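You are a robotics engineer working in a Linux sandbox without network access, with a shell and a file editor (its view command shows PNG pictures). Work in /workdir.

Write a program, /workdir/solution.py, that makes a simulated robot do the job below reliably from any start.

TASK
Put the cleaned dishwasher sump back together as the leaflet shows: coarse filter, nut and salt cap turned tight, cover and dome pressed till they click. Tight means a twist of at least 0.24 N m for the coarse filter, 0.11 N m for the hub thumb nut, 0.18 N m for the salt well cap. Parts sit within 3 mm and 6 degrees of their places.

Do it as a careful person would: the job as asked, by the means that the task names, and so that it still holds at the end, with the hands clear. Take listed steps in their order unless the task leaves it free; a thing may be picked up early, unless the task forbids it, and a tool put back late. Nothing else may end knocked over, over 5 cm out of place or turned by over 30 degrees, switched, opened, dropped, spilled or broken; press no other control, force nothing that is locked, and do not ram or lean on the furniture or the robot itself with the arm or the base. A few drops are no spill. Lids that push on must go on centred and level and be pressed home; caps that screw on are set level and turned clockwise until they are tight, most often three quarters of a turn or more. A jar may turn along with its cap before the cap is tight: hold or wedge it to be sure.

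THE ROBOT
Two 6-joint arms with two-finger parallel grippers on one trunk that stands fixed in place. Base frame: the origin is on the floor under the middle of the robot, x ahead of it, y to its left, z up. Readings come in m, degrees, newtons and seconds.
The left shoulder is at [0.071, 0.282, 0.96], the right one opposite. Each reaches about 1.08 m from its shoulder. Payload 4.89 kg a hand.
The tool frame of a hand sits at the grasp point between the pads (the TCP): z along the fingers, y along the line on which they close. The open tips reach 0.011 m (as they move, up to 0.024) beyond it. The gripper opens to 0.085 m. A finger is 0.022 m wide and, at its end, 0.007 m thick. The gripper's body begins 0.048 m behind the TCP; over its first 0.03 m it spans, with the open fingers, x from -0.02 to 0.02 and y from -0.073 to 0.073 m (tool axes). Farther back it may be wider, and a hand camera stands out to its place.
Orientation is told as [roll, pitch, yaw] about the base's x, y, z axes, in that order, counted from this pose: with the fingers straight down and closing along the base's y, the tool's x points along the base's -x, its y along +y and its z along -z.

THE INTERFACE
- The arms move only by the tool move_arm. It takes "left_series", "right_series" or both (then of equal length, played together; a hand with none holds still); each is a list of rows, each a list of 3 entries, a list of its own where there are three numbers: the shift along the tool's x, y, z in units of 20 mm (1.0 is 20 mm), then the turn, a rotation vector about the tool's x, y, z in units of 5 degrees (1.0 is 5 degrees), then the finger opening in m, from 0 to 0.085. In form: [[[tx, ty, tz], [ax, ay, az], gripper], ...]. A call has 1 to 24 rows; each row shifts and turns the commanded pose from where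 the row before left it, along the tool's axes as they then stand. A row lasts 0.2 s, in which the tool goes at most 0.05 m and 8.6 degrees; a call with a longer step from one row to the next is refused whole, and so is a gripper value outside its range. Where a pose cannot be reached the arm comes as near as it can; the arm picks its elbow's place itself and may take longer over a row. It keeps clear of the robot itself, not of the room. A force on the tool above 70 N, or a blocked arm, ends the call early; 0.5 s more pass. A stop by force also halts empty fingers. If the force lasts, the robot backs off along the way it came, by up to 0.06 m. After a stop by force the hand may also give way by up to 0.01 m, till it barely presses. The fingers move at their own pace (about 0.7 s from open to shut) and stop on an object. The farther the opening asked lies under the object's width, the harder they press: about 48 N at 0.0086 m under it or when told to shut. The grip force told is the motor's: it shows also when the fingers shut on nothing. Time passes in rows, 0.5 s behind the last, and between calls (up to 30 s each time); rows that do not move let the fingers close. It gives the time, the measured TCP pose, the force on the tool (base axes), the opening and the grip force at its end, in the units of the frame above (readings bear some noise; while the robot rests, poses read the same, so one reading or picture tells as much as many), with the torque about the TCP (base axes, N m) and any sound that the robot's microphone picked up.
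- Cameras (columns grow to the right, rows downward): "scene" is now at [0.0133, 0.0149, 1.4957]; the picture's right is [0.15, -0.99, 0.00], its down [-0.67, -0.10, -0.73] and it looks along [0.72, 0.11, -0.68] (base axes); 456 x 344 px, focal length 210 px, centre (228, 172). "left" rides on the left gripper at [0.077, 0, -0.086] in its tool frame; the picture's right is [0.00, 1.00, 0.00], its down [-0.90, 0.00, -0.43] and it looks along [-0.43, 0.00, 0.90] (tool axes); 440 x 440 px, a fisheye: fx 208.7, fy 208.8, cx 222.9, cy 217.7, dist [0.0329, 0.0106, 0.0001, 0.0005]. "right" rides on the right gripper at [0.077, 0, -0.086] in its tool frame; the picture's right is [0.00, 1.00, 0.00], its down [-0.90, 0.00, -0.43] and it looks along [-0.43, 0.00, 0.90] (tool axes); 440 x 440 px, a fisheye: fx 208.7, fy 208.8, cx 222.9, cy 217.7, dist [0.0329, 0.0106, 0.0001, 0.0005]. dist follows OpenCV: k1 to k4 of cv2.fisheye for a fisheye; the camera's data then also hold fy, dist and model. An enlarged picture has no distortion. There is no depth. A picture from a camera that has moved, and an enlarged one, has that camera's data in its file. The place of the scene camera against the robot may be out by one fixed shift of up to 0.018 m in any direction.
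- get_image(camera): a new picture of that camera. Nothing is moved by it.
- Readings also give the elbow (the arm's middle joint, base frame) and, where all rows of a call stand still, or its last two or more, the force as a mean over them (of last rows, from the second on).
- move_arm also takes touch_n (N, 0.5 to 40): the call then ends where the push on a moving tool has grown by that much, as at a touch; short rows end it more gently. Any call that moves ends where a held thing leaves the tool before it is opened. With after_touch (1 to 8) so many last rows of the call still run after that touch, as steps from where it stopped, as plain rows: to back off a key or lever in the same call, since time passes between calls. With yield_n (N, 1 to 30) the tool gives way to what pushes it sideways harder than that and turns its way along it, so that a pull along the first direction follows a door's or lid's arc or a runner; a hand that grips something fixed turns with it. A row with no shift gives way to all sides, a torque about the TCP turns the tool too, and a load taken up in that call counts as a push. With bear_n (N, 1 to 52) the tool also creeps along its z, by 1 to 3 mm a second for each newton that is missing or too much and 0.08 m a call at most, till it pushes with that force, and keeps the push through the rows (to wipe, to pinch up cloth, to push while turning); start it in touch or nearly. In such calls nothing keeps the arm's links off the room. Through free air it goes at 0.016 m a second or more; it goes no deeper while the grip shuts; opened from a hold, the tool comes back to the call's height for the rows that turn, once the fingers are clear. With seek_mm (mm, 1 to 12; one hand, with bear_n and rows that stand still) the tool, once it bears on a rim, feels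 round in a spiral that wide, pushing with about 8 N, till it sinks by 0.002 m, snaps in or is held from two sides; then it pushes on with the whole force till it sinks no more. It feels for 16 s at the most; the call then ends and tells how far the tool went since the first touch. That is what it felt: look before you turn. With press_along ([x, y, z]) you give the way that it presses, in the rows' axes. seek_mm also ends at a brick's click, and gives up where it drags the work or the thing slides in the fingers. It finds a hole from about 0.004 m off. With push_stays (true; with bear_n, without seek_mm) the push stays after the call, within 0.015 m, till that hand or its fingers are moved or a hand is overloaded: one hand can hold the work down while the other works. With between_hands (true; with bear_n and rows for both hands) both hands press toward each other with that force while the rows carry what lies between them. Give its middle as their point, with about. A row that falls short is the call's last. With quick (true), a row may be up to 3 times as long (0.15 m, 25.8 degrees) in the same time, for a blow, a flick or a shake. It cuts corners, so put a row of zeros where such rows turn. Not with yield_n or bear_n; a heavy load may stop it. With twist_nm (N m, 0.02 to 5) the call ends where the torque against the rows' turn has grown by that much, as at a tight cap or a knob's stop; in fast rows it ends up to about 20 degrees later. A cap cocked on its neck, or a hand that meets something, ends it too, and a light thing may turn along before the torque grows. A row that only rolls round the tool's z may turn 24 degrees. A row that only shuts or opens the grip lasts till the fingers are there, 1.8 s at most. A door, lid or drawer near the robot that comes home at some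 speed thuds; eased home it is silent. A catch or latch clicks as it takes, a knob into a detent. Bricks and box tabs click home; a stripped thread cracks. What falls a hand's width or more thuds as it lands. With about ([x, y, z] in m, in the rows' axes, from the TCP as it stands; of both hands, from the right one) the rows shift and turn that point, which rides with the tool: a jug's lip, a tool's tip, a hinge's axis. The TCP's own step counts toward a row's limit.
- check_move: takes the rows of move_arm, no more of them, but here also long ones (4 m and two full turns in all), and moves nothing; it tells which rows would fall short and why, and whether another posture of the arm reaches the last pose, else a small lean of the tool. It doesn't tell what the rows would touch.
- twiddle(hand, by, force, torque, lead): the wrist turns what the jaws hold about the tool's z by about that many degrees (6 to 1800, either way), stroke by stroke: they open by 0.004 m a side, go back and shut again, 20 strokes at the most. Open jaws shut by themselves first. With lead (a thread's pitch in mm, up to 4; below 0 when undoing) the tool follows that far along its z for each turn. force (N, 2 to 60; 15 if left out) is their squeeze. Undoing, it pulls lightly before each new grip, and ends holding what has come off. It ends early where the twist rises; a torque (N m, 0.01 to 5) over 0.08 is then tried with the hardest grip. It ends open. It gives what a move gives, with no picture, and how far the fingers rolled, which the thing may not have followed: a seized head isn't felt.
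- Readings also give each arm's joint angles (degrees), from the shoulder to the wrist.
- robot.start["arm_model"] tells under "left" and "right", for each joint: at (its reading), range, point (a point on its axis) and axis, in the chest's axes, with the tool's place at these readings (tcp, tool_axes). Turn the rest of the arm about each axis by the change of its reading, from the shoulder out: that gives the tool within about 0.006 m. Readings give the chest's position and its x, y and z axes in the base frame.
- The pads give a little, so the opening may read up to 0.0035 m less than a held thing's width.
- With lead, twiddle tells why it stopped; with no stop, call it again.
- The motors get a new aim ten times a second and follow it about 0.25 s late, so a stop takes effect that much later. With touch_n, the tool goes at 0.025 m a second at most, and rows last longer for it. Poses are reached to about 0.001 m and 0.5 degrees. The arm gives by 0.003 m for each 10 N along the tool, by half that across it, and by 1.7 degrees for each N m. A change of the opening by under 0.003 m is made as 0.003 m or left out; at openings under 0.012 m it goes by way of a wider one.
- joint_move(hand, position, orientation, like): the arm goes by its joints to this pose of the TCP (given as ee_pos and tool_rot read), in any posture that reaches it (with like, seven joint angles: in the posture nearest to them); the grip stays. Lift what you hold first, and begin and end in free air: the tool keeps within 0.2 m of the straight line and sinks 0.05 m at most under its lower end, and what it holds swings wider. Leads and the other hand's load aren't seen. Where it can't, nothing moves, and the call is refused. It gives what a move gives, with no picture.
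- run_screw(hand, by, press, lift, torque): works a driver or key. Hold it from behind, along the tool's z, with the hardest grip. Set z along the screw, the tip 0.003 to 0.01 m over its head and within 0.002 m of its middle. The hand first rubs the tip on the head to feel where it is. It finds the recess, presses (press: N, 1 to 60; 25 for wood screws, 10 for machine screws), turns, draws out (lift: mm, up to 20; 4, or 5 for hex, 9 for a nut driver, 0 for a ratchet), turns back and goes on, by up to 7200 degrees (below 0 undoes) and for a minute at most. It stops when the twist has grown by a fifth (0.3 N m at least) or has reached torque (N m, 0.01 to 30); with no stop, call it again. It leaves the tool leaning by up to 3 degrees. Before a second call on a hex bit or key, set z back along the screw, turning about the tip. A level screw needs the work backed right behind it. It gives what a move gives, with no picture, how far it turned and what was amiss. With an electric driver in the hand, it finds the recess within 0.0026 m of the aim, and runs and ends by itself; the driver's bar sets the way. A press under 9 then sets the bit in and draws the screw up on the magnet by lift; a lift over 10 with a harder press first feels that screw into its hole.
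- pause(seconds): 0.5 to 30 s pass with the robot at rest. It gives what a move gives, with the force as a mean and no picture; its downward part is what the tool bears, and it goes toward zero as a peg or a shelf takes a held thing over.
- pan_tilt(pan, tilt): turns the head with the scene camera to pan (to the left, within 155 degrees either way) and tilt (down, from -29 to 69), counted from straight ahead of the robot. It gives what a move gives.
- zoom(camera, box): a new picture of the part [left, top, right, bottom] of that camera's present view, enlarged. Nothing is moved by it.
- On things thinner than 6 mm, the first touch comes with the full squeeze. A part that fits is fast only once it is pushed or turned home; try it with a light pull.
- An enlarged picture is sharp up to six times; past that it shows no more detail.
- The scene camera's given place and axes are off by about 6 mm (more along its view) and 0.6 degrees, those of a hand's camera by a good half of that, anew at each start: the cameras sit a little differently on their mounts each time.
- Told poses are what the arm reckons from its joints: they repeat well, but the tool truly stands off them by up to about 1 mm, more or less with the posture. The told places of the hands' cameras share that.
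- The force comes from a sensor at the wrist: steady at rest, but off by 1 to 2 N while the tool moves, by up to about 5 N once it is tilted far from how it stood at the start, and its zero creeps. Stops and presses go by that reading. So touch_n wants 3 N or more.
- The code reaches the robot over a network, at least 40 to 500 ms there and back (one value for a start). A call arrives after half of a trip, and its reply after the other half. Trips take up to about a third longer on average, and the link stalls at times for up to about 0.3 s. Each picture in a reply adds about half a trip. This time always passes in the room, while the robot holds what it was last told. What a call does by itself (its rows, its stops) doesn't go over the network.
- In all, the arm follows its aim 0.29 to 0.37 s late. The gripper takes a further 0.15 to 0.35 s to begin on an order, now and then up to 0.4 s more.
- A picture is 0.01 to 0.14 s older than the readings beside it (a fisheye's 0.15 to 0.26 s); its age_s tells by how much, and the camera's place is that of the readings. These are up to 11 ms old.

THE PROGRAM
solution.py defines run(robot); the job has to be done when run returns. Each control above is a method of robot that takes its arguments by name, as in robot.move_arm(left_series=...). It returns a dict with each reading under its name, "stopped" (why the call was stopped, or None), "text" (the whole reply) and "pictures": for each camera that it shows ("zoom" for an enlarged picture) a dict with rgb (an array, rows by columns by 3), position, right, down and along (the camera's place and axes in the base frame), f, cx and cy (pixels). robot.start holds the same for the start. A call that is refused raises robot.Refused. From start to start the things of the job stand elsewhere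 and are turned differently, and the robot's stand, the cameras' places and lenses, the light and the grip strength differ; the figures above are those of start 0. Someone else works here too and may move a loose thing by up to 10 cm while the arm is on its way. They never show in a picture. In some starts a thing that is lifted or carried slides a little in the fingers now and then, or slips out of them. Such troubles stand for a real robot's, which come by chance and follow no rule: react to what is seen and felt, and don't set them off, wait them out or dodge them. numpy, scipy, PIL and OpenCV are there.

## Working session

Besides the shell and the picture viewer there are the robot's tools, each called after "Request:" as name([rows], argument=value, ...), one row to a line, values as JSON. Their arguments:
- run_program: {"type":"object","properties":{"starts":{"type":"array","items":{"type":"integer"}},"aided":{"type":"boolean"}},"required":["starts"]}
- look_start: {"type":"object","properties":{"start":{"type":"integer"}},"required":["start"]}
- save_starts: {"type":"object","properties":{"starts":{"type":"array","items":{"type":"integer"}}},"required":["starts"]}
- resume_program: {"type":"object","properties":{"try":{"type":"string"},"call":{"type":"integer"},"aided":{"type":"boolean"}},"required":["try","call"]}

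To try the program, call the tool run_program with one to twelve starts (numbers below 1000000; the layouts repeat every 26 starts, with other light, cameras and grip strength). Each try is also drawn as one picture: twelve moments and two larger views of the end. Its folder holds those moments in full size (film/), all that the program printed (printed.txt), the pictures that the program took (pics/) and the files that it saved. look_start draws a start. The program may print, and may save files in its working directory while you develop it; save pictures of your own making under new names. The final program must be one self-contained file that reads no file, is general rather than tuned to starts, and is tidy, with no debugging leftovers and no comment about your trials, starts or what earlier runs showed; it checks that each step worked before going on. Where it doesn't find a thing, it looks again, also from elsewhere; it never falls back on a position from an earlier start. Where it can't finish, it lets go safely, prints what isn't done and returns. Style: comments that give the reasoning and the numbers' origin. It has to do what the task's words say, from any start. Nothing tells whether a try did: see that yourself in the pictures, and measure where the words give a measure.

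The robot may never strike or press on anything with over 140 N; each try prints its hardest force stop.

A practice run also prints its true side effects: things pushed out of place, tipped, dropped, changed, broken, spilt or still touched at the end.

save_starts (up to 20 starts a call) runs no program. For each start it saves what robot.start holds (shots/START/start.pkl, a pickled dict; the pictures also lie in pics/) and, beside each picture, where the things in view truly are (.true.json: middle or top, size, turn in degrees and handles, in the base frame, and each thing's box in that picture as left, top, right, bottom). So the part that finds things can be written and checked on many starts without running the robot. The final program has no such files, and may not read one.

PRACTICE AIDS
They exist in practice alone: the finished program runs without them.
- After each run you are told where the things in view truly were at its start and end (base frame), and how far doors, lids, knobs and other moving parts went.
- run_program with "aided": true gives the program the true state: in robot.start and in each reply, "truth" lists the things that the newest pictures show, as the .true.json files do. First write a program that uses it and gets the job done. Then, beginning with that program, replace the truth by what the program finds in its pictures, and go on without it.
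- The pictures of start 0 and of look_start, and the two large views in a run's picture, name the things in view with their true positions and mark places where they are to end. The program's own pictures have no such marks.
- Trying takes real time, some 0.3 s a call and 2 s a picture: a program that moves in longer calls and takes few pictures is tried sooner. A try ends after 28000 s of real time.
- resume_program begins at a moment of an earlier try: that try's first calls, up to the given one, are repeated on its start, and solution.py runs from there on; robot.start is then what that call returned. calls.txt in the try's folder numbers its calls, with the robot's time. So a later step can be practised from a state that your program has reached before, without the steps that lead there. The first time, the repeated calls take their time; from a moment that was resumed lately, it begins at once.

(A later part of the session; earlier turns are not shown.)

```bash
cd /workdir && cat dev/t_job.py && cat dev/log.py
```

```text
def wrapm(cls,name,post=None,pre=None):
    f=getattr(cls,name)
    def g(self,*a,**k):
        old=TAG[0]; TAG[0]=name+':'+next((x.name for x in a if isinstance(x,Part)),old.split(':')[-1])
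        if pre: pre(self,*a,**k)
        try: r=f(self,*a,**k)
        finally: TAG[0]=old
        if post: post(self,r,*a,**k)
        return r
    setattr(cls,name,g)
def terr(part):
    t=true_of(part)
    return '' if t is None or part.pose is None else f" truth-err {(part.centre()-t['centre'])*1e3} ttilt {t['tilt']}"
FITS=[]
_fit=fit
def fit(thing,*a,**k):
    r=_fit(thing,*a,**k); FITS.append((thing.name,round(float(r.quality),2))); return r
def fq():
    r=[q for _,q in FITS][-14:]; FITS.clear(); return r
def gdesc(g):
    z=g.tool[:3,2]; return f"pitch {angle_between(z,-UP):.0f} w{g.width*1e3:.0f} c{g.cost:.1f} tipz {(g.tool[:3,3]+z*tip_reach(g.width))[2]*1e3:.1f}"
def mis(p):
    b,a,d=JOB[0].misfit(p); return f"beside {b*1e3:.1f} above {a*1e3:.1f} deg {d:.1f}"
JOB=[None]
wrapm(Scene,'calibrate',lambda s,r,arm,n:say(arm.side,'mount',offset(np.eye(4),arm.mount)*1e3,'pan',pp(s.pan.pose),'bias',offset(np.eye(4),arm.bias)*1e3))
wrapm(Scene,'find_screen',lambda s,r:say('screen',pp(inverse(s.board.pose)@s.screen.pose)))
wrapm(Scene,'find_parts',lambda s,r:[say('  found',p.name,pp(p.pose),terr(p)) for p in s.parts+[s.holder]])
wrapm(Scene,'survey')
wrapm(Scene,'locate_pan',lambda s,r:say('  pan',pp(s.pan.pose),fq()[-3:],panerr(s)),lambda *a:fq())
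wrapm(Scene,'inspect',lambda s,r,p:say('inspect',p.name,r,pp(p.pose),terr(p),mis(p) if s.over_pan(p.centre()) else '',fq()),lambda *a:fq())
def panerr(s):
    t=TRUTH.get('sump pan'); return '' if not t else f"truth {np.array(t['centre'])*1e3} {t.get('yaw')}"
_cand=Scene.candidates
def _cd(self,part,views,around,hx,hy,step,odd=False,on_pan=False):
    t=time.process_time(); r=_cand(self,part,views,around,hx,hy,step,odd,on_pan)
    if on_pan and hx>0.05: say('   cands',part.name,odd,hx,f'{time.process_time()-t:.0f}s',[(np.round(part.centre(f.pose)*1e3).tolist(),round(float(tilt(f.pose))),round(float(f.quality),2)) for f in sorted(r,key=lambda f:-f.quality)[:3]],true_of(part) and (true_of(part)['centre'],true_of(part)['tilt']))
    return r
Scene.candidates=_cd
wrapm(Job,'install',None,lambda s,p:say('=====',p.name))
wrapm(Job,'carry',None,lambda s,p,c:say('carry',c.arm.side,f'{c.cost:.1f}',gdesc(c.start.grasps[c.index]),'seat' if c.end.entry else pp(c.end.pose)))
wrapm(Job,'pick',lambda s,r,arm,p,g,t,top:say('  picked, corrected by',(r[:3,3]-t[:3,3])*1e3,'gap',arm.gap,arm.squeeze,fq()),lambda *a:fq())
wrapm(Job,'look_in_hand',lambda s,r,arm,g:say('  in hand',(arm.in_hand[:3,3]-inverse(g.tool)[:3,3])*1e3,np.degrees(offset(inverse(g.tool),arm.in_hand)[3:]),terr(arm.held),fq()),lambda *a:fq())
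wrapm(Job,'put'); wrapm(Job,'let_go')
wrapm(Scene,'locate_seat',lambda s,r,p,a:say('  seat',a.side,offset(PB[0],s.pan.pose)[[0,1,5]]*[1e3,1e3,57.3],max(fq()),panerr(s)),lambda s,*a:(fq(),PB.__setitem__(0,s.pan.pose)))
PB=[0]
wrapm(Job,'press',lambda s,r,p:say('pressed',p.fast))
wrapm(Job,'screw',lambda s,r,p,g:say('screwed',p.fast))
wrapm(Job,'best_stroke',lambda s,r,p,g:say('stroke',r[0].side,gdesc(r[1]),r[2:4]))
_lower=Job.lower
def _lw(arm,tool,site):
    r=_lower(arm,tool,site); say(f'  lowered, short {r*1e3:.1f} F',arm.force); return r
Job.lower=staticmethod(_lw)
STEPS_PER_PART=5; MAXT[0]=14; MAXT[1]=3600
def run(robot):
    job=JOB[0]=Job(Spy(robot)); sc=job.scene
    try:
        job.prepare()
        for p in sc.parts:
            try: job.install(p)
            except RuntimeError: raise
            except Exception as e:
                if not isinstance(e,Trouble): say(traceback.format_exc()); job.let_go()
                _print('FAILED',p.name); p.seated=p.pose is not None and sc.over_pan(p.centre())
        for a in sc.arms: sc.park(a)
        say('ALL DONE')
    except Exception: say(traceback.format_exc()); _print('FAILED')
    finally: dump(sc)


# ======== development harness ========
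import pickle, time, traceback
np.set_printoptions(precision=2, suppress=True, linewidth=170)
VIEWS=[]; TRUTH={}; TAG=['']; CALLS=[0]; SC=[None]; NOW=[0]
_init=View.__init__
def _vi(self,picture,arm):
    _init(self,picture,arm); self.n=len(VIEWS); sc=arm.scene
    VIEWS.append(dict(picture={k:v for k,v in picture.items() if k!='rgb'},bias=arm.bias,side=arm.side,pose=arm.pose,gap=arm.gap,mount=arm.mount,cast=arm.cast,tag=TAG[0],truth=dict(TRUTH),call=CALLS[0],
        pan=sc.pan.pose,parts={p.name:(p.pose,p.seated) for p in sc.parts},held=arm.held and arm.held.name,in_hand=arm.in_hand))
View.__init__=_vi
CAP=[2400,1600,3600]; T0=time.time()
class Spy:
    def __init__(s,robot):
        s._r=robot; s.start=robot.start; s.Refused=robot.Refused; s.note(robot.start)
    def note(s,reply):
        t=reply.get('truth') or []
        if isinstance(t,dict): t=t.get('things',[])
        for x in t: TRUTH[x['name']]=x
        NOW[0]=reply.get('time_s',NOW[0])
    def __getattr__(s,name):
        f=getattr(s._r,name)
        def g(**k):
            if NOW[0]>CAP[0] or CALLS[0]>CAP[1] or time.time()-T0>CAP[2]: raise RuntimeError('dev cap')
            r=f(**k); CALLS[0]+=1; s.note(r)
            side='left' if ('left_series' in k or k.get('hand')=='left') else 'right'
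            extra=[l for l in r['text'].splitlines() if not l.startswith(('left_','right_','time_s','chest','head pan','truth','elbow'))]
            if name!='zoom':
                _print(CALLS[0],name,side,len(k.get(side+'_series',[])),{a:b for a,b in k.items() if not a.endswith('series') and a!='press_along'},'pos',r.get(side+'_ee_pos'),'rot',r.get(side+'_tool_rot'),'j',r.get(side+'_joint angles'),'F',r.get(side+'_contact_force'),'M',r.get(side+'_ft_torque'),'gap',r.get(side+'_finger_gap'),r.get(side+'_finger_force'),r.get('stopped') or '',' | '.join(extra)[:400],file=CL,flush=True)
            return r
        return g
TN={'spray arm':'short spray arm'}
def true_of(part): return TRUTH.get(TN.get(part.name,part.name))
def pp(p): return 'None' if p is None else f"{p[:3,3]*1e3} yaw {heading(p):.1f} tilt {tilt(p):.1f}"
_print=print
OUT=open('trace.txt','w'); CL=open('moves.txt','w')
def say(*a):
    _print(f'[{CALLS[0]} {NOW[0]:.0f}s v{len(VIEWS)} c{time.process_time():.0f}]',*a,file=OUT,flush=True)
def dump(sc):
    pickle.dump(dict(views=VIEWS,pan=sc.pan.pose,board=sc.board.pose,truth=TRUTH,mounts={a.side:a.mount for a in sc.arms},casts={a.side:a.cast for a in sc.arms}),open('log.pkl','wb'))
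_ti=Trouble.__init__
def _tr(self,*a):
    _ti(self,*a); say('TROUBLE',*a); NT[0]+=1
    if NT[0]>MAXT[0] or time.time()-T0>MAXT[1]: raise RuntimeError('dev abort')
NT=[0]; MAXT=[7,2400]; T0=time.time()
Trouble.__init__=_tr
```

```bash
cd /workdir && cat src/h_job.py src/i_run.py src/g_grasps.py
```

```text
# ----------------------------------------------------------------------- job

STEPS_PER_PART = 12
GRIPS_PER_THREAD = 40


class Job:
    """Takes each part to its seat and fastens it; what is seen after one step decides the next."""

    def __init__(self, robot):
        self.scene = Scene(robot)

    def prepare(self):
        scene, (right, left) = self.scene, self.scene.arms
        scene.find_board(scene.find_pan() + scene.calibrate(right, 6))
        scene.find_screen()
        scene.calibrate(left, 5)
        scene.find_parts()

    def seat_of(self, part):
        return self.scene.pan.pose @ part.seat

    def misfit(self, part):
        """How far the part is beside its seat and above it, and by how many degrees it leans or is turned."""
        seat = self.seat_of(part)
        away = part.centre() - part.centre(seat)
        turned = 0 if part.round else min(abs(wrap(heading(part.pose) - heading(pose))) for pose in seat @ part.spins)
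        return np.linalg.norm(away[:2]), away[2], max(tilt(part.pose), turned)

    def install(self, part):
        grasps, reason, fastenings = grasps_of(part), None, 0
        for _ in range(STEPS_PER_PART):
            try:
                if reason:
                    self.scene.locate_pan()
                self.scene.locate(part)
                reason, (beside, above, degrees) = None, self.misfit(part)
                # A part that is not down in its seat stands 3 mm too high, and the seats leave under 2 mm of play sideways.
                if beside < 4.5 * MM and abs(above) < 2.2 * MM and degrees < 4.5 and part.fast:
                    part.seated = True
                    return
                if part.soft:
                    started = beside < 6 * MM and degrees < 35 and above < part.entry
                else:
                    started = (part.click or part.twist) and beside < 4.5 * MM and degrees < 7 and above < part.short + 3 * MM
                # What does not go home in two tries is taken off and set on anew.
                if started and fastenings < 2:
                    fastenings += 1
                    self.screw(part, grasps) if part.twist else self.press(part)
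                else:
                    fastenings = 0
                    self.carry(part, plan_carry(self.scene, part, grasps))
            except Trouble as trouble:
                reason = trouble
                self.let_go()
        raise Trouble(reason or f"the {part.name} does not stay in its seat")

    # ---- carrying

    def carry(self, part, carry):
        arm, grasp = carry.arm, carry.start.grasps[carry.index]
        take, leave = carry.start.best_tool(arm, carry.index), carry.end.best_tool(arm, carry.index)
        part.pose = take @ inverse(grasp.tool)      # the same pose but for the part's symmetry
        if carry.end.entry:
            leave = inverse(self.scene.pan.pose) @ leave
            self.scene.locate_seat(part, arm)
            leave = self.scene.pan.pose @ leave
        taken_at, clicks = self.pick(arm, part, grasp, take, carry.start.top), arm.clicks
        try:
            self.put(arm, part, grasp, leave, carry.end)
        except Trouble:
            if self.holds(arm, grasp) and not self.scene.over_pan(part.centre(carry.start.pose)):
                self.put(arm, part, grasp, taken_at, carry.start)
            raise
        part.fast |= part.click and arm.clicks > clicks

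    @staticmethod
    def holds(arm, grasp):
        """Empty fingers go to the opening asked. A rigid part stops them at its width, rubber at half of it."""
        least = 0.3 * grasp.width if arm.held and arm.held.soft else grasp.width - 2.8 * MM
        return arm.held is not None and least < arm.gap < grasp.width + 2.8 * MM and arm.squeeze > 5

    def pick(self, arm, part, grasp, tool, top):
        """Returns the tool pose at which the part was taken."""
        arm.opening = min(grasp.width + 2 * PLAY, 0.085)
        arm.travel(raised(tool, top))
        if arm.feel(raised(tool, 25 * MM), 4) > 3 * MM:
            raise Trouble(f"something is in the way to the {part.name}")
        # Someone may have moved it meanwhile, and this hand's own camera tells best where the fingers must go.
        view = arm.zoom(part.centre(), part.shape.radius + 0.012, rest=2)
        seen = fit(part, part.pose, [view], uncertainty(1, 0.3, 1, 2), others=self.scene.solid_things(part))
        moved = part.centre(seen.pose) - part.centre()
        if seen.quality < 0.7 * FOUND or np.linalg.norm(moved) > 4 * MM:
            raise Trouble(f"the {part.name} is no longer where it was")
        part.pose, tool = shift(*moved) @ part.pose, shift(*moved) @ tool
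        if arm.feel(raised(tool, 13 * MM), 4) > 2 * MM or arm.feel(tool, 4, step=0.003) > 2 * MM:
            raise Trouble(f"the fingers do not get round the {part.name}")
        arm.set_opening(0 if part.soft else grasp.width - SQUEEZE)
        arm.held, arm.in_hand = part, inverse(arm.pose) @ part.pose
        # The pan weighs some 20 N, and a part that is caught in it would lift it.
        guarded = top if self.scene.over_pan(part.centre()) else 10 * MM
        if self.holds(arm, grasp) and arm.feel(raised(tool, guarded), 7, step=0.004) > 3 * MM and self.holds(arm, grasp):
            part.fast |= part.click
            raise Trouble(f"the {part.name} does not come free")
        if not self.holds(arm, grasp):
            raise Trouble(f"the {part.name} is not in the fingers")
        part.fast = not (part.click or part.twist)
        if arm.move(raised(tool, top), step=0.012) or not self.holds(arm, grasp):
            raise Trouble(f"the {part.name} has slipped out of the fingers")
        return tool

    def look_in_hand(self, arm, grasp):
        """Updates how the part sits in the fingers. The pads fix it sideways, but it can slide and swing between them."""
        part, tip = arm.held, np.array([[0, 0, tip_reach(grasp.width) - 3 * MM]])
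        pose = arm.pose @ arm.in_hand
        view = arm.zoom(part.centre(pose), min(part.shape.radius + 0.012, 0.11), rest=2)
        pivot, axes = apply(arm.pose, tip)[0], arm.pose[:3, [2, 0, 1]]

        def prior(*spreads):
            to_pivot = np.eye(6)
            to_pivot[:3, 3:] = np.cross(np.eye(3), pivot - pose[:3, 3]).T
            return to_pivot.T @ uncertainty(*spreads, axes) @ to_pivot

        still = fit(part, pose, [view], prior(0.7, 0.7, 0.7, 0.7))
        along, down = np.meshgrid(np.arange(-12, 13, 3) * MM, np.arange(-3, 13, 3) * MM)
        guesses = [pose]
        spins = turn("z", np.zeros(1) if part.round else np.arange(-10, 11, 2))
        for most in (6, 60):
            slides = combine(arm.pose @ shift(*tip[0]), shift(along, 0, down), turn("y", np.arange(-most, most + 1, 6)),
                             shift(*-tip[0]) @ arm.in_hand, spins)
            guesses += search(part, slides, [view], 3 * MM, keep=2, lean=0.5)
        # One picture tells little of depth, so a big swing has to fit clearly better than a small one.
        slid = max((fit(part, guess, [view], prior(4, 1, 3, 15)) for guess in guesses),
                   key=lambda f: f.quality - angle_between(f.pose[:3, 2], pose[:3, 2]) / 250)
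        seen = slid if slid.quality > still.quality + 0.15 else still
        if seen.quality < 0.7 * FOUND:
            raise Trouble(f"the {part.name} is not to be made out in the fingers")
        part.pose, arm.in_hand = seen.pose, inverse(arm.pose) @ seen.pose

    def aim(self, arm, grasp, goal, site):
        """The tool pose that puts the held part at the goal. A round one is spun as suits the arm."""
        part = arm.held
        spins = np.arange(-30, 31, 7.5) if part.round else np.zeros(1)
        if part.round:
            spins = spins + heading(inverse(goal) @ arm.pose @ arm.in_hand)
        tools = goal @ turn("z", spins) @ inverse(arm.in_hand)
        costs = site.rate(arm, tools[None], [grasp])[0] + np.abs(spins - spins.mean()) / 10
        if not np.isfinite(costs.min()):
            raise Trouble(f"the {part.name} has slid too far in the fingers")
        return tools[costs.argmin()]

    def put(self, arm, part, grasp, tool, site):
        goal = tool @ inverse(grasp.tool)
        if not part.round:
            # The fingers may have turned it as they shut, and its ends reach far.
            self.look_in_hand(arm, grasp)
            tool = self.aim(arm, grasp, goal, site)
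        arm.travel(raised(tool, site.top))
        for _ in range(2):
            if not self.holds(arm, grasp):
                raise Trouble(f"the {part.name} has slipped out of the fingers")
            self.look_in_hand(arm, grasp)
            tool = self.aim(arm, grasp, goal, site)
            arm.move(arm.sparing(raised(tool, site.top)))
            weight = arm.force[2]
            short, before = self.lower(arm, tool, site), site.entry + 5 * MM
            # A part that bears on a rim is felt in; there may be a second rim farther down.
            while site.low + 2 * MM < short < before - MM and site.entry and not part.soft and self.holds(arm, grasp):
                arm.rest(3, seek_mm=4, **arm.pressing(8))
                arm.unload(weight)
                short, before = self.lower(arm, frame(arm.pose[:3, :3], [*arm.pose[:2, 3], tool[2, 3]]), site), short
            if short < site.low + 2 * MM or not site.entry or not self.holds(arm, grasp):
                break
            if arm.feel(raised(arm.pose, site.top - short), 7, step=0.003) > 3 * MM:
                break   # its thread has caught it
        else:
            raise Trouble(f"the {part.name} does not go into its seat")
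        arm.unload(weight)
        arm.held = None
        arm.set_opening(grasp.width + 2 * PLAY)
        if site.entry and not (part.click or part.twist):
            part.pose = goal
        arm.move(raised(arm.pose, 10 * MM), step=0.004)
        arm.move(raised(tool, site.top), step=0.012)

    @staticmethod
    def lower(arm, tool, site):
        """Goes down till it touches, slowly from where that may happen. Returns the height left."""
        for height in site.entry + np.array([11, 4]) * MM:
            if arm.pose[2, 3] > tool[2, 3] + height + 2 * MM and arm.feel(raised(tool, height)) > 2 * MM:
                break
        else:
            # The arm gives by 1.5 mm before it feels 5 N.
            arm.feel(raised(tool, -6 * MM), step=0.002)
        return arm.pose[2, 3] - tool[2, 3]

    def let_go(self):
        """After trouble: sets down whatever is still held, and lifts the hands clear."""
        for arm in self.scene.arms:
            if arm.held and arm.squeeze > 5 and arm.gap > 2 * MM:
                weight = arm.force[2]
                arm.feel(raised(arm.pose, self.scene.board.pose[2, 3] - arm.pose[2, 3]), 4, step=0.003)
                arm.unload(weight)
            elif arm.held:
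                arm.held.lose()
            if arm.held:
                arm.held = None
                arm.set_opening(arm.gap + 2 * PLAY)
            height = self.scene.clutter.pose[2, 3] + 0.11 - arm.pose[2, 3]
            if height > 0 and not arm.parked:
                arm.feel(raised(arm.pose, height), 10)

    # ---- fastening

    def press(self, part):
        """Push fits take up to 45 N; the push grows only till the click is heard or the seal is down."""
        _, above, degrees = self.misfit(part)
        height = max(above, 0) + part.shape.radius * math.sin(math.radians(degrees)) + 2 * MM
        site = Site(self.scene, part, self.seat_of(part), pushes_on(part), entry=height)
        costs = {arm: site.costs[arm].min(1) + [push.cost for push in site.grasps] + 0.5 * arm.parked for arm in site.costs}
        arm = min(costs, key=lambda a: costs[a].min())
        if not np.isfinite(costs[arm].min()):
            raise Trouble(f"no finger reaches the {part.name}")
        index, clicks = costs[arm].argmin(), arm.clicks
        arm.opening, tool = site.grasps[index].width, site.best_tool(arm, index)
        arm.travel(raised(tool, site.top))
        if abs(self.lower(arm, tool, site)) < height + 3 * MM:
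            for newtons in (15, 28, 40, 52):
                if arm.clicks == clicks and (part.click or arm.pose[2, 3] > tool[2, 3] + MM):
                    arm.rest(8, **arm.pressing(newtons))
        part.fast |= arm.clicks > clicks
        arm.move(raised(tool, site.top), step=0.01)
        part.pose = self.seat_of(part)

    def best_stroke(self, part, grasps):
        """Arm, grasp, first spin and arc (degrees) for turning the part clockwise in long strokes."""
        grasps = [grasp for grasp in grasps if grasp.tool[2, 2] < -0.7]
        site = Site(self.scene, part, self.seat_of(part), grasps, entry=part.short)
        count, strokes = len(part.spins), []
        for arm, costs in site.costs.items():
            for length in range(2, count * 2 // 3):
                worst = np.max([np.roll(costs, i, 1) for i in range(length + 1)], 0)
                total = worst + np.array([grasp.cost for grasp in grasps])[:, None] + 16 / length + 0.2 * arm.parked
                index, first = np.unravel_index(total.argmin(), total.shape)
                strokes.append((total.min(), arm, grasps[index], first * 360 / count, length * 360 / count))
        cost, *stroke = min(strokes, key=lambda s: s[0])
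        if not np.isfinite(cost):
            raise Trouble(f"no hand can turn the {part.name}")
        return (*stroke, site.top)

    def screw(self, part, grasps):
        """Turns the part about its own axis: in long strokes till it is snug, then in small steps till it is tight.

        The wrist's zero wanders with the pose, so the twist is measured against the open hand in the same place.
        """
        arm, grasp, first, arc, top = self.best_stroke(part, grasps)
        wanted = 1.25 * part.twist + 0.05   # the reading scatters by 0.03 N m
        height, turned, snug = max(self.misfit(part)[1], 0), 0.0, False
        # On its thread the part is centred, so that it tells where the axis is.
        seat = shift(*(part.centre() - part.centre(self.seat_of(part)))[:2]) @ self.seat_of(part)

        def tool_at(spin, above):
            return seat @ shift(z=above) @ turn("z", first - spin) @ grasp.tool

        def progress():
            return (first - heading(inverse(seat) @ arm.pose @ inverse(grasp.tool)) + 30) % 360 - 30

        def twist():
            lever = arm.pose[:3, 3] - seat[:3, 3]
            return arm.torque[2] + np.cross(lever, arm.force)[2]

        arm.opening = grasp.width + 2 * PLAY
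        arm.travel(raised(tool_at(0, 0), top))
        if arm.feel(tool_at(0, height + 15 * MM), 4) > 2 * MM or arm.feel(tool_at(0, height), 4) > 2 * MM:
            raise Trouble(f"the fingers do not get round the {part.name}")
        for _ in range(GRIPS_PER_THREAD):
            if progress() > arc - 10:
                arm.follow(tool_at(np.linspace(progress(), 0, math.ceil(progress() / 7.5) + 1)[1:], height), rest=1)
            begun = progress()
            arm.settle(tool_at(begun, height))
            arm.rest(2)
            free, weight, loads = twist(), arm.force[2], [-np.inf]
            arm.set_opening(grasp.width - SQUEEZE)
            if abs(arm.gap - grasp.width) > 2.8 * MM:
                raise Trouble(f"the {part.name} is not in the fingers")
            gripped = arm.pose[2, 3]
            if snug:
                while min(loads[-2:]) < free + wanted and len(loads) < 11 and progress() < arc:
                    arm.follow([tool_at(progress() + 2.5, arm.pose[2, 3] - tool_at(0, 0)[2, 3])], rest=3)
                    loads.append(twist())
            else:
                spins = np.linspace(begun, arc, math.ceil((arc - begun) / 5) + 1)[1:]
                snug = bool(arm.follow(tool_at(spins, height), rest=1, twist_nm=0.15, **arm.pressing(4)))
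            turned += progress() - begun
            arm.unload(weight)
            height = max(height + arm.pose[2, 3] - gripped, 0)
            arm.set_opening(grasp.width + 2 * PLAY)
            if len(loads) > 1:
                part.fast = min(loads[-2:]) - twist() > wanted
                snug = loads[-1] - twist() > 0.5 * part.twist
            if part.fast or turned > 2500:
                break
        arm.move(raised(arm.pose, top), step=0.01)
        part.pose = raised(seat, height)


def run(robot):
    job = Job(robot)
    try:
        job.prepare()
        for part in job.scene.parts:
            job.install(part)
    except Trouble as trouble:
        # Later parts cover earlier ones, so it does not go on past a part that is missing.
        print(f"Stopped: {trouble}. Not done:", ", ".join(part.name for part in job.scene.parts if not part.seated))
    with suppress(Trouble):
        job.let_go()
        for arm in job.scene.arms:
            job.scene.park(arm)


# -------------------------------------------------------------------- grasps

PLAY = 5 * MM       # each open finger stays this far from the part
SQUEEZE = 4 * MM    # an opening this far under a part's width presses with about 19 N
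# Far things can only be reached with a leaning tool, and lying ones are taken from the side.
PITCHES = [0, 180] + [sign * pitch for pitch in (8, 16, 24, 32, 42, 52, 65, 83, 100, 115, 130, 150) for sign in (1, -1)]
BITES = (3.2, 4.2, 5.2, 6.5, 8, 10)   # mm that the fingertips reach past the near end of the held face
GOOD_ENOUGH = 6.0   # the cost of a carry up to which no regrasp is looked for


@dataclass
class Grasp:
    tool: np.ndarray    # the tool's pose in the part's frame
    width: float
    cost: float
    play: float = PLAY


def grasps_of(part):
    """All ways to hold a part in which only the pads touch it. Long contacts and upright tools cost least."""
    grasps = []
    for rank, grip in enumerate(part.grips):
        width, band = grip.width * MM, grip.z1 - grip.z0
        tip, hand = tip_reach(width), hand_spheres(width + 2 * MM, PLAY - MM)
        contact = np.linspace((*grip.at, grip.z0), (*grip.at, grip.z1), 40) * MM
        for spin, pitch, bite in itertools.product(grip.spins, PITCHES, BITES):
            angle = math.radians(pitch)
            near = grip.z0 + band * (0.5 + np.clip(math.cos(angle), -0.5, 0.5))
            # A leaning pad holds with its lower corner, so that this corner need not reach deep.
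            tool = shift(*np.array([*grip.at, near]) * MM) @ turn("z", spin) @ FINGERS_DOWN @ turn("y", pitch) \
                @ shift(4 * MM * math.sin(2 * angle), 0, bite * MM - tip)
            x, _, z = apply(inverse(tool), contact).T
            length = band * np.mean((np.abs(x) < 9.5 * MM) & (z < tip))
            if length > 2.2 and np.min(part.shape.distance(apply(tool, hand[:, :3])) - hand[:, 3]) > -0.5 * MM:
                lean = min(abs(pitch), 45) / (12 if part.soft else 30)
                # The fingers ride up over a shallow edge, the more so on rubber.
                shallow = ((7 if part.soft else 4.5) / bite) ** 2
                grasps.append(Grasp(tool, width, 6 / length + shallow + lean ** 2 + rank))
    return grasps


def pushes_on(part):
    """Poses for pressing a part home: shut fingers on a lid's middle, or a finger on each side of the seal."""
    width, top = 2 * 25.4 * MM * part.soft, part.shape.high[2]
    return [Grasp(shift(z=top) @ FINGERS_DOWN @ turn("y", pitch) @ shift(9 * MM * np.sign(pitch), 0, -tip_reach(width)),
                  width, (pitch / 12) ** 2, play=0) for pitch in PITCHES if abs(pitch) < 35]


class Site:
    """A place for a part, with what it costs each arm to come down onto it by each grasp and at each spin."""

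    def __init__(self, scene, part, pose, grasps, low=0.0, entry=0.0):
        self.pose, self.grasps, self.low, self.entry = pose, grasps, low, entry
        bottom = apply(pose, part.shape.edges[:, 0])[:, 2].min()
        clutter = scene.clutter.pose[2, 3] + scene.clutter.shape.high[2]
        self.top = max(clutter + TRAVEL_MARGIN + 2 * MM - bottom, entry + 15 * MM, low + 25 * MM)
        self.tools = pose @ part.spins @ np.array([grasp.tool for grasp in grasps])[:, None]
        self.things = scene.in_way_of_hand(part)
        self.costs = {arm: self.rate(arm, self.tools, grasps) for arm in scene.arms if arm.calibrated}

    def rate(self, arm, tools, grasps):
        """Infinite where the arm does not reach or the hand would touch something, and higher near those limits."""
        levels = [level for level in self.low + np.array([0, 8, 20, 45]) * MM if level < self.top] + [self.top]
        joints, reachable = arm.linkage.solve(np.array([raised(tools, level) for level in levels]), arm.posture)
        spare = np.minimum(joints - JOINT_LOW, JOINT_HIGH - joints).min((0, -1))
        cost = 1.5 * ramp(spare, 15, 0) + np.abs(joints[0, ..., 5]) / 400 + 2 * (1 + tools[..., 2, 2])
        cost[~reachable.all(0) | (tools[..., 2, 2] > -0.25)] = np.inf
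        room = np.full(cost.shape, np.inf)
        for width, play in {(grasp.width, grasp.play) for grasp in grasps}:
            alike = np.array([grasp.width == width for grasp in grasps])[:, None]
            for level in joints:
                alive = alike & np.isfinite(cost) & (room > 0.3 * MM)
                if alive.any():
                    room[alive] = np.minimum(room[alive], arm.clearance(level[alive], hand_spheres(width, play),
                                                                        self.things, reach=5 * MM))
        return np.where(room > 0.3 * MM, cost + 1.5 * ramp(room, 4 * MM, 0) ** 2, np.inf)

    def best_tool(self, arm, index):
        return self.tools[index, np.argmin(self.costs[arm][index])]


@dataclass
class Carry:
    cost: float
    arm: Arm
    index: int      # of the grasp
    start: Site
    end: Site


def best_carry(start, end):
    """The cheapest arm and grasp that work at both sites."""
    carries = []
    for arm in start.costs:
        costs = start.costs[arm].min(1) + end.costs[arm].min(1) + [grasp.cost for grasp in start.grasps]
        carries.append(Carry(costs.min() + 0.2 * arm.parked, arm, int(costs.argmin()), start, end))
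    return min(carries, key=lambda carry: carry.cost)


def free_spots(scene, part):
    """Well spread points on the board with room for the part and the fingers, those near the robot first."""
    size = np.linalg.norm(part.shape.high[:2]) if not part.round else part.shape.radius
    spots = combine(scene.board.pose, grid(0.195 - min(size, 0.05), 0.385 - min(size, 0.05), 0.01))[:, :3, 3]
    room = np.min([thing.distance(spots + [0, 0, 4 * MM], 0.2) for thing in scene.solid_things(part)], 0)
    cost = spots[:, 0] + 0.3 * np.linalg.norm(spots - part.centre(), axis=1) - 3 * np.minimum(room, size + 0.04)
    cost[room < min(size + 0.012, 0.055)] = np.inf
    while np.isfinite(cost).any():
        spot = spots[cost.argmin()]
        cost[np.linalg.norm(spots - spot, axis=1) < 0.09] = np.inf
        yield spot


def stops_for(scene, part):
    """Poses in which the part can be set down for a new grasp. Lying ones come last, as round parts may roll."""
    spots = list(itertools.islice(free_spots(scene, part), 8))
    yaws = turn("z", heading(scene.board.pose) + np.arange(0, 360 / (1 if part.round else len(part.spins)), 45))
    ways = [np.eye(4)[None] if part.round else yaws]
    if part.round and tilt(part.pose) > 45:
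        ways.append(combine(yaws, turn("y", part.lying)))
    others = scene.solid_things(part)
    for attitudes in ways:
        for spot in spots:
            for pose in scene.resting(part, spot[None], attitudes):
                outline = apply(pose, part.shape.edges[:, 0])
                on_board = np.all(scene.support(outline[::7]) > scene.board.pose[2, 3] - MM)
                if on_board and min(thing.distance(outline, 0.02).min() for thing in others) > 8 * MM:
                    yield pose


def plan_carry(scene, part, grasps):
    """The next carry on the part's way: to its seat if one grasp will do, else to a stop from which one will."""
    start = Site(scene, part, part.pose, grasps)
    seat = Site(scene, part, scene.pan.pose @ part.seat, grasps, part.short, part.entry)
    first = best_carry(start, seat)
    total, reached, leading_on = first.cost, [], []
    regrasp = 3.0   # the cost of setting a part down and looking at it again
    for pose in itertools.islice(stops_for(scene, part), 48):
        if total < GOOD_ENOUGH + len(reached):
            break
        stop = Site(scene, part, pose, grasps)
        there, onward = best_carry(start, stop), best_carry(stop, seat)
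        ways = [(there.cost + onward.cost + regrasp, there)]
        if not np.isfinite(total):
            ways += [(a.cost + best_carry(a.end, stop).cost + onward.cost + 2 * regrasp, a) for a in reached]
            ways += [(there.cost + best_carry(stop, b.start).cost + b.cost + 2 * regrasp, there) for b in leading_on]
        total, first = min(ways + [(total, first)], key=lambda way: way[0])
        reached += [there] * bool(np.isfinite(there.cost))
        leading_on += [onward] * bool(np.isfinite(onward.cost))
    if not np.isfinite(total):
        raise Trouble(f"no grasp brings the {part.name} to its seat")
    return first
```

```bash
cd /workdir && cat src/f_scene.py
```

```text
# --------------------------------------------------------------------- scene

FOUND = 0.5     # fit quality from which a thing counts as seen; wrong matches stay well under it
LOOSE = uncertainty(4, 4, 12, 12)
LEVEL = uncertainty(4, 0.3, 0.2, 8)


class Scene:
    """What is known of the room, the pan and the parts, and the looking that keeps it up to date."""

    def __init__(self, robot):
        self.board, self.holder, self.screen = make_board(), make_holder(), make_screen()
        self.pan, self.parts = make_pan(), make_parts()
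        self.room = []
        self.arms = [Arm(robot, side, self) for side in ("right", "left")]
        # Travel stays over the tallest loose part (70 mm), wherever one may have been put meanwhile.
        self.clutter = Thing("clutter", Shape().box(-1000, 1000, -2000, 2000, -700, 72), shift(1.5, 0, BOARD_TOP))
        self.trunk = Thing("trunk", Shape().box(-300, 200, -520, 520, 0, 1060).box(-300, 150, -160, 160, 0, 1650),
                           np.eye(4))

    def other(self, arm):
        return self.arms[arm is self.arms[0]]

    def solid_things(self, without=None):
        return [thing for thing in (self.pan, self.holder, *self.parts) if thing.pose is not None and thing is not without]

    def in_way_of_hand(self, without=None):
        return self.room + [self.trunk] + [self.board] * (self.board.pose is not None) + self.solid_things(without)

    def in_way_of_travel(self, arm):
        return self.in_way_of_hand(arm.held) + [self.clutter, self.other(arm).as_obstacle()]

    def make_way_for(self, arm):
        if self.other(arm).calibrated:
            self.park(self.other(arm))

    def park(self, arm):
        """Takes an arm out to its own side, where it hides nothing and touches nothing."""
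        if arm.parked:
            return
        sign = arm.linkage.sign
        spots = [shift(x, sign * y, z) @ turn("z", yaw) @ turn("y", lean) @ FINGERS_DOWN
                 for y in (0.62, 0.52, 0.42) for lean in (0, 25, -25) for z in (1.02, 1.1, 0.95)
                 for x in (0.6, 0.7, 0.8, 0.9, 0.5) for yaw in (0,)]
        joints, ok = arm.linkage.solve(np.array(spots), arm.posture)
        for i in np.flatnonzero(ok & (arm.travel_room(joints) > 5 * MM))[:3]:
            with suppress(Trouble):
                arm.travel(spots[i], make_way=False)
                break
        arm.parked = True

    def over_pan(self, point):
        return bool(np.all(np.abs(apply(inverse(self.pan.pose), point[None])[0, :2]) < -self.pan.shape.low[:2]))

    def support(self, points):
        """Height of whatever lies under the points: table, board, or the pan and what sits in it."""
        own = apply(inverse(self.board.pose), points)
        on_board = np.all((own[:, :2] > self.board.shape.low[:2]) & (own[:, :2] < self.board.shape.high[:2]), 1)
        top = self.board.pose[2, 3]
        height = np.where(on_board, top, top + self.board.shape.low[2])
        levels = top + np.arange(1, 135, 2) * MM
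        near = np.flatnonzero(np.linalg.norm(points[:, :2] - self.pan.pose[:2, 3], axis=1) < 0.19)
        column = np.stack(np.broadcast_arrays(points[near, :1], points[near, 1:2], levels), -1)
        for thing in [self.pan] + [part for part in self.parts if part.seated]:
            inside = thing.distance(column, 0.0) < 0
            height[near] = np.maximum(height[near], (inside * (levels + MM)).max(1, initial=0))
        return height

    def resting(self, part, spots, attitudes):
        """The part in each attitude, with its middle over each spot and its lowest edge on the support."""
        centred = attitudes @ shift(*-part.shape.middle)
        outline = np.r_[part.shape.edges[:, 0], [[0, 0, 0]]]
        centred = raised(centred, -apply(centred, outline)[..., 2].min(1))
        return combine(shift(spots[:, 0], spots[:, 1], self.support(spots)), centred)

    def attitudes(self, part, step, odd=False):
        """The ways a part may lie, in turns that move its ends by about step. Odd ones are rarer."""
        yaws = turn("z", np.linspace(0, 360, max(8, round(5 * part.shape.radius / step)), endpoint=False))
        if not part.round:
            flat = yaws[:len(yaws) // len(part.spins) + 1]
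            return combine(flat, turn("y", np.array([-6, 6]))) if odd else flat
        tall = bool(part.shape.high[2] > 50 * MM)
        ways = [np.eye(4)[None]] * (not odd) + [combine(yaws, turn("y", part.lying))] * (tall != odd)
        if odd:
            ways += [combine(yaws[::2], turn("y", 27))] + [turn("y", np.array([180]))] * (not part.reversible)
        return np.concatenate(ways)

    # ---- board, pan and cameras

    def set_board(self, pose):
        self.board.pose = pose
        self.room = make_room(pose) + [self.screen] * (self.screen.pose is not None)
        self.clutter.pose = pose @ shift(0.7)

    def set_pan(self, pose):
        for part in self.parts:
            if part.seated:
                part.pose = pose @ inverse(self.pan.pose) @ part.pose
        self.pan.pose = pose

    def find_pan(self):
        """From high up with the right hand, whose elbow has nothing in its way. Returns the pictures."""
        arm = self.arms[0]
        for x, y, z, yaw in ((0.64, -0.1, 1.14, 0), (0.7, -0.22, 1.1, 25), (0.55, -0.15, 1.2, -20)):
            arm.travel(shift(x, y, z) @ turn("z", yaw) @ FINGERS_DOWN)
            views = [arm.zoom(np.array([0.82, side, TABLE_TOP]), 0.36) for side in (-0.2, 0.22)]
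            seen = self.search_pan(shift(0.85, 0.03, BOARD_TOP), views, 0.2, 0.35)
            if seen.quality > 0.6 * FOUND:
                self.pan.pose = shift(*seen.pose[:2, 3], BOARD_TOP) @ turn("z", heading(seen.pose))
                self.set_board(shift(*self.pan.pose[:3, 3]))    # will do till the board has been measured
                return views
        raise Trouble("the pan is not to be seen")

    def find_board(self, views):
        """The pan stands near the board's middle, and the robot faces the board's long side."""
        for view in views:
            view.forget()
        poses = combine(self.board.pose, grid(0.09, 0.15, 0.01), turn("z", np.arange(-12, 13, 1.5)))
        guesses = search(self.board, poses, views, 0.01, keep=5, lean=0, lift=0)
        seen = best_fit(self.board, guesses, views, uncertainty(10, 0.1, 0.01, 2), widths=(5, 4, 3, 2, 1.5, 1.5),
                        others=[self.pan])
        if seen.quality < 0.6 * FOUND:
            raise Trouble("the board is not to be seen")
        self.set_board(shift(*seen.pose[:2, 3], self.pan.pose[2, 3]) @ turn("z", heading(seen.pose)))

    def find_screen(self):
        """The left elbow may start within millimetres of the screen, so the right hand measures it first."""
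        arm, views = self.arms[0], []
        self.screen.pose = self.board.pose @ SCREEN_NEAR
        self.set_board(self.board.pose)
        corner = apply(self.screen.pose, np.array([[0.05, 0, 0.05]]))[0]
        # From over the left arm, and rolled so that the fingers are not in the way.
        for x, z in ((0.33, 1.48), (0.53, 1.46), (0.68, 1.36)):
            with suppress(Trouble):
                arm.travel(shift(x, 0, z) @ turn("z", 95) @ turn("y", -66) @ turn("z", 65) @ FINGERS_DOWN)
                views.append(arm.zoom(corner, 0.18))
        guesses = search(self.screen, combine(grid(0.05, 0.06, 0.006), self.screen.pose), views, 0.006, lean=0, lift=0)
        guesses = [frame(self.screen.pose[:3, :3], guess[:3, 3]) for guess in guesses]
        seen = best_fit(self.screen, guesses, views, uncertainty(10, 0.1, 0.05, 0.05), widths=(4, 3, 2, 2, 1.5, 1.5, 1, 1))
        # One view alone does not tell how far off it is.
        if len(views) < 2 or seen.quality < FOUND:
            raise Trouble("the screen beside the left arm is not to be seen")
        self.screen.pose = seen.pose

    def search_pan(self, around, views, half_x, half_y):
        poses = combine(shift(*around[:3, 3]), grid(half_x, half_y, 0.016), turn("z", np.arange(0, 360, 6)))
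        # The pan's outline is nearly the same when turned half round, so both ways are tried in detail.
        found = search(self.pan, poses, views, 0.014, keep=3, lean=0.2, lift=0.4)
        found += search(self.pan, combine(found[0], turn("z", 180), grid(0.01, 0.01, 0.005)), views, 0.008,
                        keep=1, lean=0.2, lift=0.4) if found else []
        return best_fit(self.pan, found, views, uncertainty(10, 6, 1, 3), others=[p for p in self.parts if p.seated])

    def calibrate(self, arm, count):
        """Finds how the camera sits on its hand, from pictures of the pan taken at different rolls and slants.

        The told place is off by up to a centimetre in the picture; the parts have 1 to 2 mm of play.
        """
        views, sightings, start = [], [], self.pan.pose
        for i in range(2 * count):
            distance, slant = ((0.3, 12), (0.2, 32), (0.3, 35))[i % 3]
            point = apply(self.pan.pose, np.array([[0.07 * (-1) ** i, -0.02, 0.06]]))[0]
            views.append(arm.look(point, 0.4 * distance, distance, slant, unlike=views, ignore=[self.pan]))
            guesses = search(self.pan, combine(self.pan.pose, grid(0.02, 0.02, 0.004)), views[-1:], 0.006,
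                             keep=1, lean=0.4)
            seen = best_fit(self.pan, guesses, views[-1:], uncertainty(5, 5, 1, 1))
            if seen.quality > FOUND:
                seen = fit(self.pan, seen.pose, views[-1:], uncertainty(10, 10, 2, 2), widths=(0.6, 0.5, 0.4, 0.4))
                sightings.append((views[-1], inverse(views[-1].camera) @ seen.pose, seen.information))
                self.adjust(arm, sightings, start)
            if len(sightings) == count:
                break
        if len(sightings) < 2:
            raise Trouble(f"the {arm.side} camera does not make out the pan")
        chroma = []
        for view, _, _ in sightings:
            row, column, ok = view.lookup(view.project(apply(self.pan.pose, self.pan.core)))
            chroma += list((view.image[row, column][:, [0, 2]] - view.image[row, column][:, 1:2])[ok])
        # The pan's deck is a slightly blue grey.
        arm.cast, arm.calibrated = np.median(chroma, 0) - [-0.01, 0.02], True
        if self.other(arm).calibrated:
            # Each arm's told poses are off by a millimetre or so, but much the same all over the board.
            arm.bias, self.pan.pose = start @ inverse(self.pan.pose), start
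            arm.rest(1)
        return views

    def adjust(self, arm, sightings, start):
        """Least squares for the pan's pose and the camera's mount, from the pan as each picture showed it."""
        for _ in range(3):
            # The mount is off by some 4 mm and 0.4 degrees; the pan stands level.
            normal, pull = np.zeros((12, 12)), np.zeros(12)
            normal[:6, :6] = uncertainty(2, 1.5, 0.01, 0.2) if self.other(arm).calibrated else uncertainty(30, 5, 0.01, 10)
            normal[6:, 6:] = uncertainty(5, 5, 0.5, 0.5)
            pull[:6] = normal[:6, :6] @ offset(self.pan.pose, start)
            pull[6:] = normal[6:, 6:] @ offset(arm.mount, np.eye(4))
            for view, relative, information in sightings:
                seen = view.camera @ relative
                slopes = np.c_[np.eye(6), -np.stack([offset(seen, view.told @ nudged(arm.mount, 1e-5 * axis) @ relative)
                                                     for axis in np.eye(6)], 1) / 1e-5]
                # The told tool poses are themselves off by some 0.3 mm, differently in each posture.
                weight = np.linalg.inv(np.linalg.inv(information + np.eye(6))
                                       + np.linalg.inv(uncertainty(0.3, 0.3, 0.05, 0.05)))
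                normal += slopes.T @ weight @ slopes
                pull += slopes.T @ weight @ offset(self.pan.pose, seen)
            step = np.linalg.solve(normal, pull)
            self.pan.pose, arm.mount = nudged(self.pan.pose, step[:6]), nudged(arm.mount, step[6:])

    def measure_pan(self, shape, views):
        """Climbs to the best fit nearby: edges run as little as 2.5 mm apart, so a fit may rest on the wrong one."""
        best = Fit(self.pan.pose, 0.0, None)
        for _ in range(4):
            before = best
            best = best_fit(Thing("", shape), combine(before.pose, grid(0.0025, 0.0025, 0.0025)), views,
                            uncertainty(3, 0.5, 0.01, 0.5), others=self.solid_things(self.pan))
            if np.linalg.norm(offset(before.pose, best.pose)[:3]) < 1.5 * MM:
                break
        return Fit(shift(*best.pose[:2, 3], self.pan.pose[2, 3]) @ turn("z", heading(best.pose)), best.quality, None)

    def locate_pan(self):
        """Makes sure of the pan's place from wide pictures, which are good to about a millimetre."""
        views = []
        for attempt in range(5):
            half, distance = (0.16, 0.3) if attempt < 2 else (0.26, 0.4)
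            views.append(self.look(self.pan.centre(), half, distance, 18, views, self.solid_things()))
            if attempt >= 2:
                found = self.search_pan(self.pan.pose, views[2:], 0.13, 0.13)
                if found.quality > 0.8 * FOUND:
                    self.set_pan(shift(*found.pose[:2, 3], self.pan.pose[2, 3]) @ turn("z", heading(found.pose)))
            seen = self.measure_pan(self.pan.shape, views)
            # One picture is enough to confirm the place, but not to change it.
            moved = np.ptp(apply(np.array([seen.pose, self.pan.pose]), self.pan.core), axis=0).max() > 2 * MM
            if seen.quality > 0.85 * FOUND and (attempt or not moved):
                if moved or attempt >= 2:
                    self.set_pan(seen.pose)
                return
        raise Trouble("the pan is not to be seen")

    def locate_seat(self, part, arm):
        """Screwing drags the pan by a millimetre or two, so each seat is measured anew by the arm that fills it."""
        fittings = make_pan(rim=0, spacing=2).shape
        for _ in range(2):
            before, mouth = self.pan.pose, raised(self.pan.pose @ part.seat, part.entry)[:3, 3]
            seen = self.measure_pan(fittings, self.close_views(mouth, 0.06, 0.2, self.solid_things(), arm))
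            if seen.quality > FOUND:
                return self.set_pan(seen.pose)
            self.locate_pan()
            if self.pan.pose is before:
                return None     # the seat is hidden by what sits in it already

    # ---- parts

    def look(self, point, half, distance, slant, unlike=(), ignore=(), arm=None):
        """A view by the given arm, or by the one that is handier."""
        def cost(candidate):
            best = next(candidate.stations(point, half, distance, slant, unlike, ignore), (None, np.inf))[1]
            return best + 1.5 * candidate.parked + 3 * np.linalg.norm(point - candidate.linkage.shoulder)

        arms = [arm] if arm else sorted((a for a in self.arms if a.calibrated), key=cost)
        for candidate in arms:
            try:
                return candidate.look(point, half, distance, slant, unlike, ignore)
            except Trouble:
                if candidate is arms[-1]:
                    raise

    def close_views(self, point, half, distance, ignore, arm=None):
        """Two pictures of one camera from different sides."""
        first = self.look(point, half, distance, 24, (), ignore, arm)
        return [first, self.look(point, half, distance, 24, [first], ignore, first.arm)]

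    def survey(self, slant=8):
        """Six overlapping pictures that cover the board and a hand's width of the table round it."""
        tiles = [(-0.1, 0.29), (0.11, 0.29), (-0.13, 0), (0.13, 0), (0.11, -0.29), (-0.1, -0.29)]
        views = []
        for point in apply(self.board.pose, np.c_[tiles, np.full(6, 0.02)]):
            with suppress(Trouble):
                views.append(self.look(point, 0.17, 0.34, slant, ignore=self.solid_things()))
        return views

    def candidates(self, part, views, around, half_x, half_y, step, odd=False, on_pan=False):
        """Fits of the part at the likeliest places in that rectangle, clear of what is known to be elsewhere."""
        spots = combine(around, grid(half_x, half_y, step))[:, :3, 3]
        spots = spots[apply(inverse(self.board.pose), spots)[:, 0] > self.room[0].shape.low[0]]    # on the table
        others = self.solid_things(part)
        probes = np.c_[spots[:, :2], self.support(spots) + 4 * MM]
        if not on_pan:
            probes[:, 2] = self.board.pose[2, 3] + 4 * MM
        for thing in others:
            free = thing.distance(probes, 0.01) > (8 * MM if thing in self.parts and not thing.seated else MM)
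            spots, probes = spots[free], probes[free]
        if len(spots) == 0:
            return []
        poses = self.resting(part, spots, self.attitudes(part, step, odd))
        freedom = 1.0 if odd else 0.3
        guesses = search(part, poses, views, step, 3 if part.colour in HUES else 6, freedom, freedom, others)
        fits = [self.settled(part, fit(part, pose, views, LOOSE, others=others), views) for pose in guesses]
        return [f for f in fits if self.plausible(part, f.pose)]

    def plausible(self, part, pose):
        """No part reaches into the board or another thing, nor lies within or round another loose part."""
        away = part.centre(pose) - part.centre(self.pan.pose @ part.seat)
        if np.linalg.norm(away[:2]) < 6 * MM:
            # Much of a seated part is hidden, so that a wrong fit, sunk into the seat, can come close to the true one.
            return away[2] > -3 * MM
        others, outline = self.solid_things(part), apply(pose, part.shape.edges[:, 0])
        for other in others:
            if other in self.parts and not self.over_pan(other.centre()):
                middle = apply(inverse(other.pose), np.r_[part.centre(pose)[:2], other.centre()[2]][None])[0]
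                if np.all((middle > other.shape.low - 3 * MM) & (middle < other.shape.high + 3 * MM)):
                    return False
        return overlap(part, pose[None], others)[0] < 4 * MM \
            and min(thing.distance(outline, 0.0).min() for thing in [self.board] + self.room) > -3 * MM

    def settled(self, part, free, views):
        """A part that seems to stand nearly level on the board or table does so exactly."""
        pose = free.pose
        if part.reversible and tilt(pose) > 90:
            pose = pose @ shift(z=part.shape.high[2]) @ turn("x", 180)
        floor = self.support(pose[None, :3, 3])[0]
        if tilt(pose) < 12 and abs(pose[2, 3] - floor) < 6 * MM:
            level = shift(*part.centre(pose)[:2], floor) @ turn("z", heading(pose)) @ shift(*-part.shape.middle[:2])
            flat = fit(part, level, views, LEVEL, others=self.solid_things(part))
            if flat.quality > free.quality - 0.04:
                return flat
        return Fit(pose, free.quality, free.information)

    def find_parts(self):
        """First sight of all parts. The surest go first, so that look-alikes are left their own places."""
        views = self.survey()
        board = fit(self.board, shift(*self.board.pose[:2, 3], self.pan.pose[2, 3]) @ turn("z", heading(self.board.pose)),
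                    views, uncertainty(10, 0.1, 0.01, 2), widths=(5, 4, 3, 2, 1.5, 1, 1), others=[self.pan])
        self.set_board(board.pose)
        for odd in (False, True):
            for part in sorted(self.parts, key=lambda p: (p.colour not in HUES, -p.shape.radius)):
                if part.pose is None:
                    found = self.candidates(part, views, self.board.pose, 0.23, 0.47, self.step_for(part), odd)
                    best = max(found, key=lambda f: f.quality, default=None)
                    if best and best.quality > FOUND:
                        part.pose = best.pose
        guesses = search(self.holder, combine(self.board.pose, grid(0.19, 0.38, 0.004)), views, 0.004, lean=0, lift=0,
                         others=self.solid_things())
        holder = best_fit(self.holder, guesses, views, LEVEL, others=self.solid_things())
        self.holder.pose = holder.pose if holder.quality > 0.8 * FOUND else None

    @staticmethod
    def step_for(part):
        """A search grid of a fifth of the part's size loses none of them."""
        return float(np.clip(part.shape.radius / 5, 4 * MM, 9 * MM))

    def inspect(self, part):
        """Two close pictures from different sides. Says whether the part is where it was thought to be."""
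        centre = part.centre()
        ignore = [part] + ([self.pan] + [p for p in self.parts if p.seated]) * self.over_pan(centre)
        views = self.close_views(centre, part.shape.radius + 0.02, max(0.2, 2.4 * part.shape.radius), ignore)
        others = self.solid_things(part)
        guesses = search(part, combine(grid(0.006, 0.006, 0.003), part.pose), views, 4 * MM, keep=1)
        found = [self.settled(part, fit(part, pose, views, LOOSE, others=others), views) for pose in guesses + [part.pose]]
        for odd in (False, True):
            if max(f.quality for f in found) < 0.75:
                found += self.candidates(part, views, shift(*centre), 0.02, 0.02, 4 * MM, odd, on_pan=True)
        seat, found = part.centre(self.pan.pose @ part.seat), [f for f in found if self.plausible(part, f.pose)]
        best = max(found, key=lambda f: f.quality + 0.08 * (np.linalg.norm(part.centre(f.pose) - centre) < 3 * MM),
                   default=Fit(None, 0.0, None))
        in_seat = best.quality > 0 and np.linalg.norm(part.centre(best.pose) - seat) < 8 * MM
        seen = best.quality > FOUND * (0.9 if in_seat else 1.1)
        if seen:
            part.pose = best.pose
        return seen

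    def locate(self, part):
        """Makes sure of a part's pose: where it was last seen, then round there, then everywhere."""
        if part.pose is not None and self.inspect(part):
            return
        part.lose()
        last = part.last_seen
        for attempt in range(0 if last is not None else 1, 4):
            if attempt == 0:
                views, area = [], (shift(*last), 0.13, 0.13)
                for _ in range(3):
                    with suppress(Trouble):
                        views.append(self.look(last, 0.16, 0.32, 15, unlike=views, ignore=self.solid_things()))
            else:
                views, area = self.survey(slant=(8, 25, 35)[attempt - 1]), (self.board.pose, 0.3, 0.55)
            self.drop_missing(views)
            for odd in (False, True):
                found = self.candidates(part, views, *area, self.step_for(part), odd, on_pan=True)
                for guess in sorted(found, key=lambda f: -f.quality)[:2]:
                    if guess.quality > 0.8 * FOUND:
                        part.pose = guess.pose
                        with suppress(Trouble):
                            if self.inspect(part):
                                return
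                        part.pose = None
        raise Trouble(f"the {part.name} is not to be found")

    def drop_missing(self, views):
        """Forgets loose parts that the pictures ought to show and don't, so that their places are searched too."""
        for part in self.parts:
            if part.pose is not None and not part.seated:
                showing = [v for v in views if v.lookup(v.project(apply(part.pose, part.core)))[2].all()
                           and not hidden(part.centre()[None], v.camera[:3, 3], self.solid_things(part))[0]]
                if showing and fit(part, part.pose, showing, LOOSE, others=self.solid_things(part)).quality < 0.6 * FOUND:
                    part.lose()
```

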